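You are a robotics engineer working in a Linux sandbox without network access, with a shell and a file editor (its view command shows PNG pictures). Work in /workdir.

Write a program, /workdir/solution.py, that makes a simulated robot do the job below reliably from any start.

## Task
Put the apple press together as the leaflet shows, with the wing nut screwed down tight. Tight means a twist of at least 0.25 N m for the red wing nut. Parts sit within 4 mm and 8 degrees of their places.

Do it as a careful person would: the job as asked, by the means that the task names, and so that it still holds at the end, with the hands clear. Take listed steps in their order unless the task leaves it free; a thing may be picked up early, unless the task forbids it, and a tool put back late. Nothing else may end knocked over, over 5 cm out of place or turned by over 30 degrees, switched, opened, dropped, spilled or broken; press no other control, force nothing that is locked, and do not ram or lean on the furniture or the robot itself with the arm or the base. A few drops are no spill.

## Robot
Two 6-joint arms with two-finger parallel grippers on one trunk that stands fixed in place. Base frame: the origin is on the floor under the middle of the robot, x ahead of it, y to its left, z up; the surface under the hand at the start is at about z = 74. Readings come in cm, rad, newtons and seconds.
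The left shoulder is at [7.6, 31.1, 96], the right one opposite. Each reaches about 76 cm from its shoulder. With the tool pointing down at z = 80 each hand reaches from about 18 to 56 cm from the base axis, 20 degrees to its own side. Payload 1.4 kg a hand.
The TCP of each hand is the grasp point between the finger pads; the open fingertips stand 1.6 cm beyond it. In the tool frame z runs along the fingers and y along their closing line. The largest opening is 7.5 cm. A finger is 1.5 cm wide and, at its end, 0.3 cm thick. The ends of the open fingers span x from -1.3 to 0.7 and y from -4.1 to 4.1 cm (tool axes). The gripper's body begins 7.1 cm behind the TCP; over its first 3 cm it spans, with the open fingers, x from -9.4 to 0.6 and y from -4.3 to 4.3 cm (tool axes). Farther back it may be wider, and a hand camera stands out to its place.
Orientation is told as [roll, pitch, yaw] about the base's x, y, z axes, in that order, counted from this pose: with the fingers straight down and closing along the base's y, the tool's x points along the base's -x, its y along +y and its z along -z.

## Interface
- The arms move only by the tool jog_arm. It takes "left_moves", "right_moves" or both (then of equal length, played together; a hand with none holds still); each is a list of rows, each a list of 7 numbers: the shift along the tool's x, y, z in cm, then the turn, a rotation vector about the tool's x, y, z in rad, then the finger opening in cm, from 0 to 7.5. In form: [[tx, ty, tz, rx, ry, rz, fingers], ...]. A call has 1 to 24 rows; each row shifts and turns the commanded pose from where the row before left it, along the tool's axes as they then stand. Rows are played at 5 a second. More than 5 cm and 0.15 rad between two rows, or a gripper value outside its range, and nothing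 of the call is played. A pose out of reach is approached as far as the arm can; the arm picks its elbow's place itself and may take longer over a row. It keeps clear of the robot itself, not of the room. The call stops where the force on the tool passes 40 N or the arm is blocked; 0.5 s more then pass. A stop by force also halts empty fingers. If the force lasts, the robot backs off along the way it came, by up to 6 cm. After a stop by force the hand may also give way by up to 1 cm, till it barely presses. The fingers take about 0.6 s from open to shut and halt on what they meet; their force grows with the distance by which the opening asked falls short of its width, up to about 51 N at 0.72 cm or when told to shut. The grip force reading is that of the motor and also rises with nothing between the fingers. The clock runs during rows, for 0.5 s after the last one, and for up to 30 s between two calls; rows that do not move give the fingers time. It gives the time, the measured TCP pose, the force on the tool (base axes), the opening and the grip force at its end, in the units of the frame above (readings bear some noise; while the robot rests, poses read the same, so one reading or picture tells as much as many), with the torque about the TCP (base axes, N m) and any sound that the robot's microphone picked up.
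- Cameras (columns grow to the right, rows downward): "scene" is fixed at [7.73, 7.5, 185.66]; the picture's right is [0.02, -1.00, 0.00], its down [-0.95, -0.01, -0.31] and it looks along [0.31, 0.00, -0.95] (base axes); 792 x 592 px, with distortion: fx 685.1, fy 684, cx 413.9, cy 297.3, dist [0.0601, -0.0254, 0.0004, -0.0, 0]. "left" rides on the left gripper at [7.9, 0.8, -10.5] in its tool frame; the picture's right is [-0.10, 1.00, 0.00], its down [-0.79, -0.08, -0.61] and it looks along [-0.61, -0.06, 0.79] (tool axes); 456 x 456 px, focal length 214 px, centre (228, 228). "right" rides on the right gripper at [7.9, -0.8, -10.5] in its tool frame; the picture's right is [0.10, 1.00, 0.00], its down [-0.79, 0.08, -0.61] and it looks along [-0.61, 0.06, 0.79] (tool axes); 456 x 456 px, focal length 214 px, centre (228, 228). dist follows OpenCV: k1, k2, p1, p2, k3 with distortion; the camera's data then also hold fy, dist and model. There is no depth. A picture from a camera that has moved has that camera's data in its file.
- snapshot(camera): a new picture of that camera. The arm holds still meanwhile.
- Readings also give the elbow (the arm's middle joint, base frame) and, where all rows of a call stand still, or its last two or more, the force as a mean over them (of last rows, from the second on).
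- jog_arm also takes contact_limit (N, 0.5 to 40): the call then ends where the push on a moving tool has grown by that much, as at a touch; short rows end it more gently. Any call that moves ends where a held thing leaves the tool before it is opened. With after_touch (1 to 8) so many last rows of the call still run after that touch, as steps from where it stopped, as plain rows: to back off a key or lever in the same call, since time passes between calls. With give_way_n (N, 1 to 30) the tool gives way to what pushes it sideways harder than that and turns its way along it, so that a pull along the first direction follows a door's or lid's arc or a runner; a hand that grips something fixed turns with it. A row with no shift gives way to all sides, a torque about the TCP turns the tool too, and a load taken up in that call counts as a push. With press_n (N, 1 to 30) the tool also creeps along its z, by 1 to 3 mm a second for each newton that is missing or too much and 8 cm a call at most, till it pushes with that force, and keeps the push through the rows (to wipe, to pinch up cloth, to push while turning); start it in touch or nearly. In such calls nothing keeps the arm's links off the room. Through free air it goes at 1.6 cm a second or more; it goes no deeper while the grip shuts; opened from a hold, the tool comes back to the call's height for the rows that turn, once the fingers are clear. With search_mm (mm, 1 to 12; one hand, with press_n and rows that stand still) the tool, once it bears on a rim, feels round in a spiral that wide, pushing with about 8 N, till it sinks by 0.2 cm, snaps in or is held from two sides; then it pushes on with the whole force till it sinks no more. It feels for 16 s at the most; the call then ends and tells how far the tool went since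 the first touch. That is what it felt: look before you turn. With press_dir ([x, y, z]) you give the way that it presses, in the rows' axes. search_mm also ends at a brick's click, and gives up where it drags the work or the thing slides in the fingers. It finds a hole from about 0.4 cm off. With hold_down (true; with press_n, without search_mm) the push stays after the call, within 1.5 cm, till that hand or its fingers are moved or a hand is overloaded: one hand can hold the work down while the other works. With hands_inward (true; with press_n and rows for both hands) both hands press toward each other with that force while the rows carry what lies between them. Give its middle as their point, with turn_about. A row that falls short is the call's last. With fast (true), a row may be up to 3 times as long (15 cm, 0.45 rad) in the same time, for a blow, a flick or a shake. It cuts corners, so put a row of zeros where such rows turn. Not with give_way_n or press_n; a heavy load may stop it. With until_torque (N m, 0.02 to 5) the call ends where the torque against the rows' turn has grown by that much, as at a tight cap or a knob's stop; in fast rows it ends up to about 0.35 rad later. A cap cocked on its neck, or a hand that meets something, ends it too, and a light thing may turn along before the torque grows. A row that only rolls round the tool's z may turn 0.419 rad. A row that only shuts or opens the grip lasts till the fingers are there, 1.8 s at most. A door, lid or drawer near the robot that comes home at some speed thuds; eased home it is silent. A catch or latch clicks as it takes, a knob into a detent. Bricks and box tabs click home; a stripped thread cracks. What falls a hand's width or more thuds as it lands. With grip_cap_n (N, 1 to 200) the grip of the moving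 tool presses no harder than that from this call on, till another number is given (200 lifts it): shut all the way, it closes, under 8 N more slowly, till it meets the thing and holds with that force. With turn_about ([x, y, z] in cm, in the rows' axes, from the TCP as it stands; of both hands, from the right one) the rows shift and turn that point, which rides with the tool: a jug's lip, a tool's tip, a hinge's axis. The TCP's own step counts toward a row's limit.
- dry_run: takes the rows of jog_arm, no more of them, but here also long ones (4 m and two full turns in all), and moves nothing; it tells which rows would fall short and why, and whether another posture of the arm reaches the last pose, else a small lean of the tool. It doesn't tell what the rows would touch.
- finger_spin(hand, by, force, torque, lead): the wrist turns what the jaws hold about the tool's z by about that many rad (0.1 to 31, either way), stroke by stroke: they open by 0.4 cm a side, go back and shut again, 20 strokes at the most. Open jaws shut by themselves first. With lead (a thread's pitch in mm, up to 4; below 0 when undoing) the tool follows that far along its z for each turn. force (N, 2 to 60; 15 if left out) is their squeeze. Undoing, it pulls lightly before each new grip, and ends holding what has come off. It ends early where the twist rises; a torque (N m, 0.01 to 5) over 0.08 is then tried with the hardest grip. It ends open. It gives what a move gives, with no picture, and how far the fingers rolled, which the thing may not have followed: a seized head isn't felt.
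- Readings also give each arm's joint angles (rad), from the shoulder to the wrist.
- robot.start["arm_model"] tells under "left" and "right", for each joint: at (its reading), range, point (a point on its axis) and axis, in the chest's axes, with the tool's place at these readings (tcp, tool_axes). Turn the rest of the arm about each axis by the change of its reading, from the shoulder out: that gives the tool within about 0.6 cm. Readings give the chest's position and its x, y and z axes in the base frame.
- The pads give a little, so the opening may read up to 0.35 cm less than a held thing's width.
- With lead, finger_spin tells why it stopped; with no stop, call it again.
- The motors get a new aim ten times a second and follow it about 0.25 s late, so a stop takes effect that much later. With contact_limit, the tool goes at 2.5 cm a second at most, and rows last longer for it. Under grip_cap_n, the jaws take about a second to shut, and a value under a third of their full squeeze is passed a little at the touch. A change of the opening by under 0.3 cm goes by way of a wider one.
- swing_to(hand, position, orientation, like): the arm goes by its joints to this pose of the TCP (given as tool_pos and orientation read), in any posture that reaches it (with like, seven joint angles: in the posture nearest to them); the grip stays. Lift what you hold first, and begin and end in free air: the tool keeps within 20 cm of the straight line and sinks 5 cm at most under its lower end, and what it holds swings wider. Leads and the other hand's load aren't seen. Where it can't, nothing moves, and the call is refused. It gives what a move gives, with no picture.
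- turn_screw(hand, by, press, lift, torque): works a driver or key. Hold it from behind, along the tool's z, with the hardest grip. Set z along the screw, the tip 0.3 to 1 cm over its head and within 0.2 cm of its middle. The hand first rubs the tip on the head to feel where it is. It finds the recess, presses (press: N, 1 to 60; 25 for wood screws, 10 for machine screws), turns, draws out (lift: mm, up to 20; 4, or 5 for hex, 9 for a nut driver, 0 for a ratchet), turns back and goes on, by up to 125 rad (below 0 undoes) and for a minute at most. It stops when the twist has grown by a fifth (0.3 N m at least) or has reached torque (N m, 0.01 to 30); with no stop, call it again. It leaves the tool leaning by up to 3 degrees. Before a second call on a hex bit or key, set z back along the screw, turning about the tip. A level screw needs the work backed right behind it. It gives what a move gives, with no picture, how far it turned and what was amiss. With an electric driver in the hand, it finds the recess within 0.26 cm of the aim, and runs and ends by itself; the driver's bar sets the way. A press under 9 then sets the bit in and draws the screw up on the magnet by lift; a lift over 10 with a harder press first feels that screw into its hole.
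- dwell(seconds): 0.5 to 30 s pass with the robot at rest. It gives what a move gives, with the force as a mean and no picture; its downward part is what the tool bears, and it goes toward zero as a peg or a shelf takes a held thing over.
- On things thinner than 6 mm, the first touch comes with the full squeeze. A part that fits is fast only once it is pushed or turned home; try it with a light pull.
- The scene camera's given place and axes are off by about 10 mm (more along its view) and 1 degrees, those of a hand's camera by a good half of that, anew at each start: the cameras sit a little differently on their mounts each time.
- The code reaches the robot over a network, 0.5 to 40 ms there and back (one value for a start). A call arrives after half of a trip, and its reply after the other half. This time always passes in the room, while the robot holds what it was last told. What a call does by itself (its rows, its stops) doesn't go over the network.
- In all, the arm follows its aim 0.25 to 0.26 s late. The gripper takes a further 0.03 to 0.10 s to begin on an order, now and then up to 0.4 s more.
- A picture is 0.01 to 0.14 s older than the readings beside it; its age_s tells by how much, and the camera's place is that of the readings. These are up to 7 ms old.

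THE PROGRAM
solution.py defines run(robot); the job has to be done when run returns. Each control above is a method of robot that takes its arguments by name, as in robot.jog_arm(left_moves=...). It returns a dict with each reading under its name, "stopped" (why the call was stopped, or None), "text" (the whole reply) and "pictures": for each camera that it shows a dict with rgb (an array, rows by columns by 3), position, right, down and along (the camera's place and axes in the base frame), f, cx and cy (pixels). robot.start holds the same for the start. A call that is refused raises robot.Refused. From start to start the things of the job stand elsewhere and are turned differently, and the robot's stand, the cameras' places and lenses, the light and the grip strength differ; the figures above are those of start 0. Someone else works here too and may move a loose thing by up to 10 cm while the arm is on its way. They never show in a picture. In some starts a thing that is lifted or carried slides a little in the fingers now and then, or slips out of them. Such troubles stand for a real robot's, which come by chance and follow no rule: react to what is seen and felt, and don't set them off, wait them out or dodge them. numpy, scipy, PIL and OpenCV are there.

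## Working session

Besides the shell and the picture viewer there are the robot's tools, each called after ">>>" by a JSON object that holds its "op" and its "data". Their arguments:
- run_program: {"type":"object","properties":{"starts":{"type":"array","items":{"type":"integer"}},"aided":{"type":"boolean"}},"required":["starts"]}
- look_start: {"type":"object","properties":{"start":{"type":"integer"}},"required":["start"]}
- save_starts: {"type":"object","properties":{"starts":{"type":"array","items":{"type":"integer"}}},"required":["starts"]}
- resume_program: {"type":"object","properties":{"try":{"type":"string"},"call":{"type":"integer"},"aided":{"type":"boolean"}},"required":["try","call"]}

Start 0 reads:
time: 0.0
left_tool_pos: [25.43, 46.6, 103.3]
left_orientation: [0.01, -0.002, 0.005]
left_force: [-0.6, -0.8, -0.9]
left_ft_torque: [0.02, 0.0, 0.0]
left_gripper_width: 7.49
left_grip_force: 0.0
left_joint angles: [-0.606, 0.082, 0.0, 1.529, 1.524, 1.578, -0.599]
left_elbow: [9.4, 32.39, 122.31]
right_tool_pos: [40.02, -30.04, 88.44]
right_orientation: [-0.004, -0.007, 0.005]
right_force: [-1.0, -0.4, 0.5]
right_ft_torque: [-0.02, 0.0, 0.01]
right_gripper_width: 7.49
right_grip_force: 0.2
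right_joint angles: [0.002, 0.473, 0.0, 1.618, 1.044, 1.574, -0.005]
right_elbow: [19.98, -29.99, 119.49]
chest position: [0.01, -0.01, 96.0]
chest axes: [[1.0, 0.0, 0.0], [0.0, 1.0, 0.0], [0.0, 0.0, 1.0]]
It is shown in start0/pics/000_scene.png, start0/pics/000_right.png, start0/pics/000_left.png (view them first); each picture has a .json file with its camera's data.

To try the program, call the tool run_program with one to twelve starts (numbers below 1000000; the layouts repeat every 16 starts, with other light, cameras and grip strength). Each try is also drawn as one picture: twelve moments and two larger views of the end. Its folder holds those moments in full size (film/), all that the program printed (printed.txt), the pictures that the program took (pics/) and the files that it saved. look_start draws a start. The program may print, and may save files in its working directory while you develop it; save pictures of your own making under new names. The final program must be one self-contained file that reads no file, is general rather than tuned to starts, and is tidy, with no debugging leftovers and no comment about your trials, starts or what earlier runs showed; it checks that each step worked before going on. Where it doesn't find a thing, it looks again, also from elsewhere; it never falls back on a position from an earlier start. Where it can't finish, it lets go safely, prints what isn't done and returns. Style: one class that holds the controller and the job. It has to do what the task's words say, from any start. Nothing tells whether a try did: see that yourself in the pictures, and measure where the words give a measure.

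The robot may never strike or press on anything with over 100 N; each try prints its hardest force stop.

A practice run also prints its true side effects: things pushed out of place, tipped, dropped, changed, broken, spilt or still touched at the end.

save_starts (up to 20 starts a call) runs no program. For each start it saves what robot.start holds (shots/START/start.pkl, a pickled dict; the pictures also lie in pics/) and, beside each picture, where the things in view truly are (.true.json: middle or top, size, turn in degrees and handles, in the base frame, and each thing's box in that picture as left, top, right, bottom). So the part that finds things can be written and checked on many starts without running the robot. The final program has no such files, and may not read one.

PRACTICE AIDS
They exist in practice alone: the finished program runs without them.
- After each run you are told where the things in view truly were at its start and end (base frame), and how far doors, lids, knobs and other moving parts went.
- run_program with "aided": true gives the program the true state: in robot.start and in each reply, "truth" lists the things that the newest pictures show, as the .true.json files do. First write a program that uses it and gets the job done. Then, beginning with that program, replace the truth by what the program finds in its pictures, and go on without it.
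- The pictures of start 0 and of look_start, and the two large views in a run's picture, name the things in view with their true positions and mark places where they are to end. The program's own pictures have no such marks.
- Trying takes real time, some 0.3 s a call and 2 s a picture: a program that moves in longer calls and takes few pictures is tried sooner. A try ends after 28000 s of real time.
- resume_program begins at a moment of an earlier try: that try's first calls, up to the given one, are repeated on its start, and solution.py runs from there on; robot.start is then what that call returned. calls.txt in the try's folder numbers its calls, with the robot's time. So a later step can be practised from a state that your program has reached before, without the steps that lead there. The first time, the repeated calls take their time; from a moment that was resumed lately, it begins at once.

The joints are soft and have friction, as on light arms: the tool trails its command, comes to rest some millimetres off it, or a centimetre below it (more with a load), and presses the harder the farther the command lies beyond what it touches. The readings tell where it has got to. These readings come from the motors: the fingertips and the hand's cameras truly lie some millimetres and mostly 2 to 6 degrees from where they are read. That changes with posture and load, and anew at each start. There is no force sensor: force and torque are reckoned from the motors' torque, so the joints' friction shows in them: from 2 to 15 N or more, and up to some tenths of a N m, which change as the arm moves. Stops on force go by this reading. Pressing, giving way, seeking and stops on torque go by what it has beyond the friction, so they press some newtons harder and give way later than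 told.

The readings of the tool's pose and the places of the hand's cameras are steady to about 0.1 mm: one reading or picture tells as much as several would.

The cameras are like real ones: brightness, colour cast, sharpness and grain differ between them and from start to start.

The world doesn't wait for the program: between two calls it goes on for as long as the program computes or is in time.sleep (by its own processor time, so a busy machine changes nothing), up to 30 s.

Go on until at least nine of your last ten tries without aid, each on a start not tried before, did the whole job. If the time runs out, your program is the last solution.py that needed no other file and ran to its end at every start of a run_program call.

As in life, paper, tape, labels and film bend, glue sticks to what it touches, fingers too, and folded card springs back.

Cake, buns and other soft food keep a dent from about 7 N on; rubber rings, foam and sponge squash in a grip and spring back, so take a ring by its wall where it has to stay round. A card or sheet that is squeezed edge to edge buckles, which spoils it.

```bash
cd /workdir; ls -laR . | head -50; cat start0/pics/*.json; nproc; free -g; python3 -V; pip list 2>/dev/null
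```

```text
.:
total 16
drwxr-xr-x  4 agent agent 4096 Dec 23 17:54 .
drwxr-xr-x 22 root  root  4096 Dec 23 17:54 ..
drwxr-xr-x  2 agent agent 4096 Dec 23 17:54 pics
drwxr-xr-x  3 agent agent 4096 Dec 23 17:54 start0

./pics:
total 8
drwxr-xr-x 2 agent agent 4096 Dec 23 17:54 .
drwxr-xr-x 4 agent agent 4096 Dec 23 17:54 ..

./start0:
total 12
drwxr-xr-x 3 agent agent 4096 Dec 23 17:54 .
drwxr-xr-x 4 agent agent 4096 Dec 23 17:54 ..
drwxr-xr-x 2 agent agent 4096 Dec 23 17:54 pics

./start0/pics:
total 1116
drwxr-xr-x 2 agent agent   4096 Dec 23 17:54 .
drwxr-xr-x 3 agent agent   4096 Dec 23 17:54 ..
-rw-r--r-- 1 agent agent    193 Jan  1  1970 000_left.json
-rw-r--r-- 1 agent agent 266937 Jan  1  1970 000_left.png
-rw-r--r-- 1 agent agent    195 Jan  1  1970 000_right.json
-rw-r--r-- 1 agent agent 260559 Jan  1  1970 000_right.png
-rw-r--r-- 1 agent agent    268 Jan  1  1970 000_scene.json
-rw-r--r-- 1 agent agent 586478 Jan  1  1970 000_scene.png
{"position": [17.48, 47.3, 113.81], "right": [0.0898, 0.9959, 0.01], "down": [0.7863, -0.077, 0.6129], "along": [0.6112, -0.0472, -0.7901], "f": 213.9, "cx": 228.0, "cy": 228.0, "age_s": 0.035}{"position": [32.11, -30.88, 98.91], "right": [-0.1049, 0.9945, -0.0047], "down": [0.7824, 0.0854, 0.6169], "along": [0.6139, 0.061, -0.787], "f": 213.9, "cx": 228.0, "cy": 228.0, "age_s": 0.043}{"position": [7.73, 7.5, 185.66], "right": [0.0157, -0.9999, 0.0], "down": [-0.9513, -0.015, -0.3078], "along": [0.3077, 0.0048, -0.9515], "f": 685.1, "cx": 413.9, "cy": 297.3, "fy": 684.0, "dist": [0.0601, -0.0254, 0.0004, -0.0, 0], "model": "radial", "age_s": 0.109}2
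               total        used        free      shared  buff/cache   available
Mem:               3           0           3           0           0           3
Swap:              0           0           0
Python 3.13.15
```

View /workdir/start0/pics/000_scene.png

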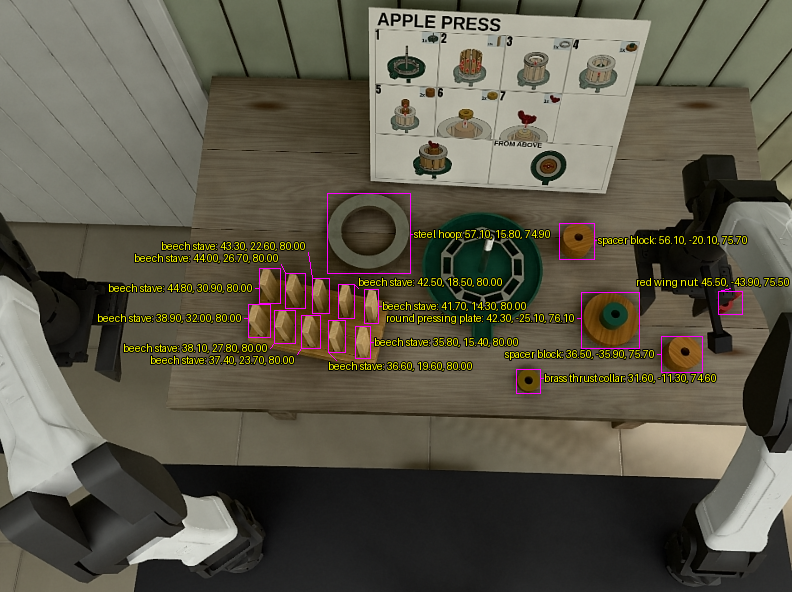

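View /workdir/start0/pics/000_right.png

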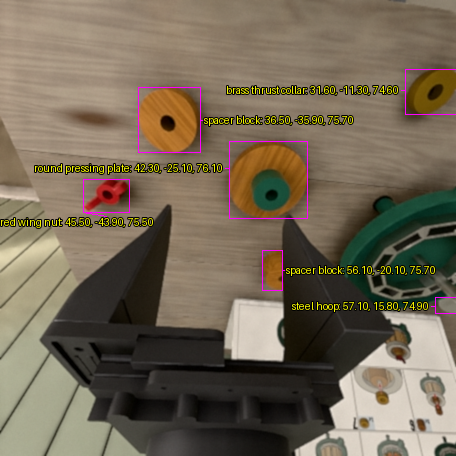

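View /workdir/start0/pics/000_left.png

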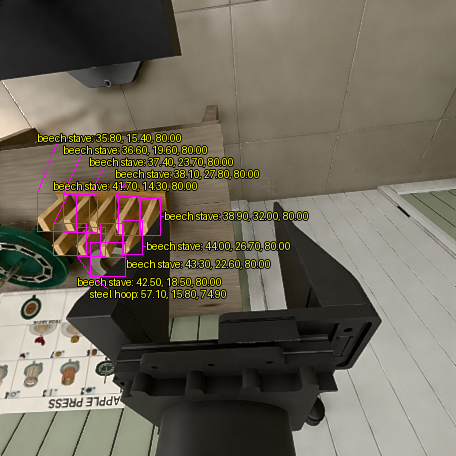

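>>> {"op": "save_starts", "data": {"starts": [0,1,2,3,4,5,6,7,8,9,10,11,12,13,14,15]}}

```text
shots/0: start.pkl, pics/000_scene.true.json, pics/000_right.true.json, pics/000_left.true.json
shots/1: start.pkl, pics/000_scene.true.json, pics/000_right.true.json, pics/000_left.true.json
shots/2: start.pkl, pics/000_scene.true.json, pics/000_right.true.json, pics/000_left.true.json
shots/3: start.pkl, pics/000_scene.true.json, pics/000_right.true.json, pics/000_left.true.json
shots/4: start.pkl, pics/000_scene.true.json, pics/000_right.true.json, pics/000_left.true.json
shots/5: start.pkl, pics/000_scene.true.json, pics/000_right.true.json, pics/000_left.true.json
shots/6: start.pkl, pics/000_scene.true.json, pics/000_right.true.json, pics/000_left.true.json
shots/7: start.pkl, pics/000_scene.true.json, pics/000_right.true.json, pics/000_left.true.json
shots/8: start.pkl, pics/000_scene.true.json, pics/000_right.true.json, pics/000_left.true.json
shots/9: start.pkl, pics/000_scene.true.json, pics/000_right.true.json, pics/000_left.true.json
shots/10: start.pkl, pics/000_scene.true.json, pics/000_right.true.json, pics/000_left.true.json
shots/11: start.pkl, pics/000_scene.true.json, pics/000_right.true.json, pics/000_left.true.json
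shots/12: start.pkl, pics/000_scene.true.json, pics/000_right.true.json, pics/000_left.true.json
shots/13: start.pkl, pics/000_scene.true.json, pics/000_right.true.json, pics/000_left.true.json
shots/14: start.pkl, pics/000_scene.true.json, pics/000_right.true.json, pics/000_left.true.json
shots/15: start.pkl, pics/000_scene.true.json, pics/000_right.true.json, pics/000_left.true.json
```

```bash
cd /workdir; ls -la shots/0 shots/0/pics; cat shots/0/pics/000_scene.true.json; python3 -c "
import pickle,pprint
s=pickle.load(open('shots/0/start.pkl','rb'))
for k,v in s.items():
    if k=='pictures':
        for c,p in v.items():
            print(c,{a:(b if a!='rgb' else b.shape) for a,b in p.items()})
    else: print(k,':',v)
"; python3 -c "import cv2,scipy,numpy,PIL;print(cv2.__version__,scipy.__version__,numpy.__version__,PIL.__version__)"; python3 -c "import matplotlib"; python3 -c "import torch"; which gcc g++ cc
```

```text
shots/0:
total 2612
drwxr-xr-x  3 agent agent    4096 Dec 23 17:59 .
drwxr-xr-x 18 agent agent    4096 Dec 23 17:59 ..
drwxr-xr-x  2 agent agent    4096 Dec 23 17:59 pics
-rw-r--r--  1 agent agent 2658967 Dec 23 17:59 start.pkl

shots/0/pics:
total 1120
drwxr-xr-x 2 agent agent   4096 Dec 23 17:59 .
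drwxr-xr-x 3 agent agent   4096 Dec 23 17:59 ..
-rw-r--r-- 1 agent agent    193 Jan  1  1970 000_left.json
-rw-r--r-- 1 agent agent 258155 Jan  1  1970 000_left.png
-rw-r--r-- 1 agent agent   2482 Jan  1  1970 000_left.true.json
-rw-r--r-- 1 agent agent    195 Jan  1  1970 000_right.json
-rw-r--r-- 1 agent agent 259345 Jan  1  1970 000_right.png
-rw-r--r-- 1 agent agent   2372 Jan  1  1970 000_right.true.json
-rw-r--r-- 1 agent agent    268 Jan  1  1970 000_scene.json
-rw-r--r-- 1 agent agent 586188 Jan  1  1970 000_scene.png
-rw-r--r-- 1 agent agent   2665 Jan  1  1970 000_scene.true.json
{"time_s": 0.0, "things": [{"name": "beech stave", "centre": [44.8, 30.9, 80.0], "size": [1.2, 2.8, 10.0], "yaw": -101.0, "tilt": 0, "foot_top_z": [75.0, 85.0], "box": [259, 268, 280, 303]}, {"name": "beech stave", "centre": [44.0, 26.7, 80.0], "size": [1.2, 2.8, 10.0], "yaw": -101.0, "tilt": 0, "foot_top_z": [75.0, 85.0], "box": [285, 273, 305, 308]}, {"name": "beech stave", "centre": [43.3, 22.6, 80.0], "size": [1.2, 2.8, 10.0], "yaw": -101.0, "tilt": 0, "foot_top_z": [75.0, 85.0], "box": [312, 278, 329, 313]}, {"name": "beech stave", "centre": [42.5, 18.5, 80.0], "size": [1.2, 2.8, 10.0], "yaw": -101.0, "tilt": 0, "foot_top_z": [75.0, 85.0], "box": [338, 284, 354, 318]}, {"name": "beech stave", "centre": [41.7, 14.3, 80.0], "size": [1.2, 2.8, 10.0], "yaw": -101.0, "tilt": 0, "foot_top_z": [75.0, 85.0], "box": [364, 289, 378, 323]}, {"name": "beech stave", "centre": [38.9, 32.0, 80.0], "size": [1.2, 2.8, 10.0], "yaw": -101.0, "tilt": 0, "foot_top_z": [75.0, 85.0], "box": [248, 304, 270, 337]}, {"name": "beech stave", "centre": [38.1, 27.8, 80.0], "size": [1.2, 2.8, 10.0], "yaw": -101.0, "tilt": 0, "foot_top_z": [75.0, 85.0], "box": [274, 310, 295, 343]}, {"name": "beech stave", "centre":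 [37.4, 23.7, 80.0], "size": [1.2, 2.8, 10.0], "yaw": -101.0, "tilt": 0, "foot_top_z": [75.0, 85.0], "box": [301, 315, 320, 348]}, {"name": "beech stave", "centre": [36.6, 19.6, 80.0], "size": [1.2, 2.8, 10.0], "yaw": -101.0, "tilt": 0, "foot_top_z": [75.0, 85.0], "box": [328, 320, 345, 352]}, {"name": "beech stave", "centre": [35.8, 15.4, 80.0], "size": [1.2, 2.8, 10.0], "yaw": -101.0, "tilt": 0, "foot_top_z": [75.0, 85.0], "box": [355, 326, 370, 358]}, {"name": "steel hoop", "centre": [57.1, 15.8, 74.9], "size": [14.4, 14.4, 1.9], "yaw": 90.0, "tilt": 0, "foot_top_z": [74.0, 75.9], "box": [327, 193, 410, 273]}, {"name": "round pressing plate", "centre": [42.3, -25.1, 76.1], "size": [9.0, 8.8, 4.3], "yaw": -16.0, "tilt": 0, "foot_top_z": [74.0, 78.3], "box": [581, 292, 639, 348]}, {"name": "spacer block", "centre": [36.5, -35.9, 75.7], "size": [5.2, 5.2, 3.5], "yaw": -136.0, "tilt": 0, "foot_top_z": [74.0, 77.5], "box": [661, 336, 702, 372]}, {"name": "spacer block", "centre": [56.1, -20.1, 75.7], "size": [5.2, 5.2, 3.5], "yaw": -73.0, "tilt": 0, "foot_top_z": [74.0, 77.5], "box": [559, 223, 594, 259]}, {"name": "brass thrust collar", "centre": [31.6, -11.3, 74.6], "size": [3.6, 3.4, 1.2], "yaw": -32.0, "tilt": 0, "foot_top_z": [74.0, 75.2], "box": [516, 369, 540, 393]}, {"name": "red wing nut", "centre": [45.5, -43.9, 75.5], "size": [6.0, 2.5, 3.0], "yaw": -56.0, "tilt": 0, "foot_top_z": [74.0, 77.0], "box": [718, 291, 742, 314]}]}stopped : None
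text : time: 0.0
left_tool_pos: [25.43, 46.6, 103.3]
left_orientation: [0.01, -0.002, 0.005]
left_force: [-0.6, -0.8, -0.9]
left_ft_torque: [0.02, 0.0, 0.0]
left_gripper_width: 7.49
left_grip_force: 0.0
left_joint angles: [-0.606, 0.082, 0.0, 1.529, 1.524, 1.578, -0.599]
left_elbow: [9.4, 32.39, 122.31]
right_tool_pos: [40.02, -30.04, 88.44]
right_orientation: [-0.004, -0.007, 0.005]
right_force: [-1.0, -0.4, 0.5]
right_ft_torque: [-0.02, 0.0, 0.01]
right_gripper_width: 7.49
right_grip_force: 0.2
right_joint angles: [0.002, 0.473, 0.0, 1.618, 1.044, 1.574, -0.005]
right_elbow: [19.98, -29.99, 119.49]
chest position: [0.01, -0.01, 96.0]
chest axes: [[1.0, 0.0, 0.0], [0.0, 1.0, 0.0], [0.0, 0.0, 1.0]]
time : 0.0
left_tool_pos : [25.43, 46.6, 103.3]
left_orientation : [0.01, -0.002, 0.005]
left_force : [-0.6, -0.8, -0.9]
left_ft_torque : [0.02, 0.0, 0.0]
left_gripper_width : 7.49
left_grip_force : 0.0
left_joint angles : [-0.606, 0.082, 0.0, 1.529, 1.524, 1.578, -0.599]
left_elbow : [9.4, 32.39, 122.31]
right_tool_pos : [40.02, -30.04, 88.44]
right_orientation : [-0.004, -0.007, 0.005]
right_force : [-1.0, -0.4, 0.5]
right_ft_torque : [-0.02, 0.0, 0.01]
right_gripper_width : 7.49
right_grip_force : 0.2
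right_joint angles : [0.002, 0.473, 0.0, 1.618, 1.044, 1.574, -0.005]
right_elbow : [19.98, -29.99, 119.49]
chest position : [0.01, -0.01, 96.0]
chest axes : [[1.0, 0.0, 0.0], [0.0, 1.0, 0.0], [0.0, 0.0, 1.0]]
scene {'position': array([  7.73,   7.5 , 185.66]), 'right': array([ 0.0157, -0.9999,  0.    ]), 'down': array([-0.9513, -0.015 , -0.3078]), 'along': array([ 0.3077,  0.0048, -0.9515]), 'f': 685.1, 'cx': 413.9, 'cy': 297.3, 'fy': 684.0, 'dist': array([ 0.0601, -0.0254,  0.0004, -0.    ,  0.    ]), 'model': 'radial', 'age_s': 0.109, 'rgb': (592, 792, 3)}
right {'position': array([ 32.11, -30.88,  98.91]), 'right': array([-0.1049,  0.9945, -0.0047]), 'down': array([0.7824, 0.0854, 0.6169]), 'along': array([ 0.6139,  0.061 , -0.787 ]), 'f': 213.9, 'cx': 228.0, 'cy': 228.0, 'age_s': 0.043, 'rgb': (456, 456, 3)}
left {'position': array([ 17.48,  47.3 , 113.81]), 'right': array([0.0898, 0.9959, 0.01  ]), 'down': array([ 0.7863, -0.077 ,  0.6129]), 'along': array([ 0.6112, -0.0472, -0.7901]), 'f': 213.9, 'cx': 228.0, 'cy': 228.0, 'age_s': 0.035, 'rgb': (456, 456, 3)}
arm_model : {'left': {'at': [-0.60528, 0.08151, 0.0, 1.52891, 1.52385, 1.57778, -0.59935], 'range': [[-2.58309, 3.01942], [-1.53589, 2.05949], [0.0, 0.0], [0.03491, 3.05433], [-1.53589, 1.53589], [0.03491, 3.10669], [-2.05949, 2.05949]], 'point': [[6.0, 30.0, -4.09], [7.65, 31.14, 0.0], [7.65, 31.14, 0.0], [9.41, 32.36, 26.31], [29.74, 46.42, 31.34], [33.03, 48.7, 23.97], [29.79, 46.49, 20.41]], 'axis': [[0.0, 0.0, -1.0], [-0.5689, 0.8224, 0.0], [0.0, 0.0, 0.0], [-0.5689, 0.8224, 0.0], [-0.5689, 0.8224, 0.0], [0.8224, 0.5689, 0.0072], [-0.002, -0.0099, 1.0]], 'slides': [False, False, False, False, False, False, False], 'tcp': [25.42, 46.59, 7.3], 'tool_axes': [[-1.0, -0.0058, -0.002], [-0.0059, 0.9999, 0.0099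], [0.002, 0.0099, -1.0]]}, 'right': {'at': [0.00122, 0.47333, 0.0, 1.61862, 1.04336, 1.57464, -0.00471], 'range': [[-2.58309, 3.01942], [-1.53589, 2.05949], [0.0, 0.0], [0.03491, 3.05433], [-1.53589, 1.53589], [0.03491, 3.10669], [-2.05949, 2.05949]], 'point': [[6.0, -30.0, -4.09], [8.0, -30.0, 0.0], [8.0, -30.0, 0.0], [20.03, -29.98, 23.5], [44.27, -29.95, 16.51], [48.27, -29.95, 9.13], [44.34, -29.97, 5.58]], 'axis': [[0.0, 0.0, 1.0], [-0.0011, 1.0, 0.0], [0.0, 0.0, 0.0], [-0.0011, 1.0, 0.0], [-0.0011, 1.0, 0.0], [-1.0, -0.0011, -0.0064], [0.0064, -0.0039, -1.0]], 'slides': [False, False, False, False, False, False, False], 'tcp': [40.02, -30.05, -7.55], 'tool_axes': [[-1.0, -0.0058, -0.0063], [-0.0058, 1.0, -0.0039], [0.0064, -0.0039, -1.0]]}}
4.12.0 1.16.1 2.3.5 12.3.0Traceback (most recent call last):
  File "<string>", line 1, in <module>
    import matplotlib
ModuleNotFoundError: No module named 'matplotlib'
Traceback (most recent call last):
  File "<string>", line 1, in <module>
    import torch
ModuleNotFoundError: No module named 'torch'
which: no gcc in (/usr/local/sbin:/usr/local/bin:/usr/sbin:/usr/bin:/sbin:/bin)
which: no g++ in (/usr/local/sbin:/usr/local/bin:/usr/sbin:/usr/bin:/sbin:/bin)
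which: no cc in (/usr/local/sbin:/usr/local/bin:/usr/sbin:/usr/bin:/sbin:/bin)
```

View /workdir/shots/0/pics/000_scene.png

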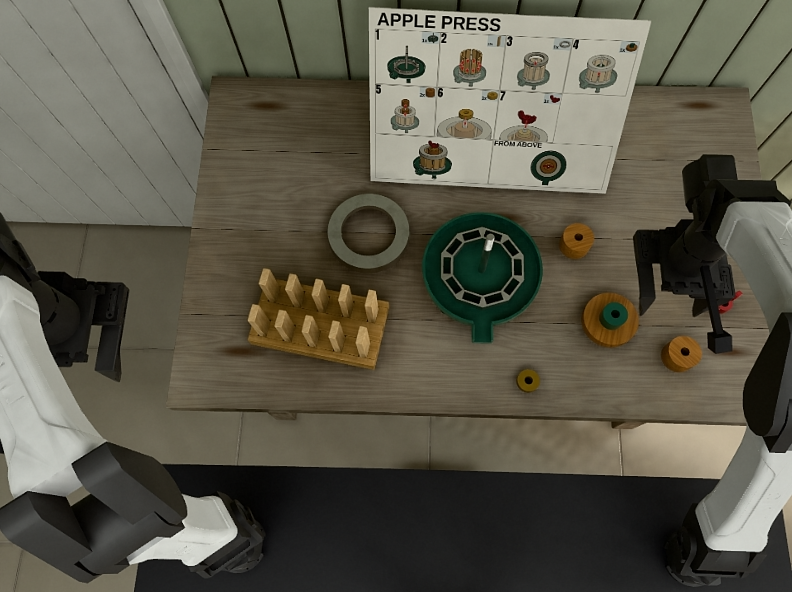

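```bash
cd /workdir; mkdir -p v; python3 -c "
import cv2,numpy as np
im=cv2.imread('shots/0/pics/000_scene.png')
cv2.imwrite('v/leaf.png',cv2.resize(im[0:200,360:660],None,fx=5,fy=5,interpolation=cv2.INTER_CUBIC))
cv2.imwrite('v/base.png',cv2.resize(im[180:400,230:560],None,fx=4.5,fy=4.5,interpolation=cv2.INTER_CUBIC))
for g in range(4):
    ims=[cv2.imread(f'shots/{i}/pics/000_scene.png') for i in range(4*g,4*g+4)]
    print([i.shape for i in ims])
    ims=[cv2.resize(i,(792,592)) for i in ims]
    cv2.imwrite(f'v/m{g}.png',np.vstack([np.hstack(ims[:2]),np.hstack(ims[2:])]))
"
```

```text
[(592, 792, 3), (592, 792, 3), (592, 792, 3), (592, 792, 3)]
[(592, 792, 3), (592, 792, 3), (592, 792, 3), (592, 792, 3)]
[(592, 792, 3), (592, 792, 3), (592, 792, 3), (592, 792, 3)]
[(592, 792, 3), (592, 792, 3), (592, 792, 3), (592, 792, 3)]
```

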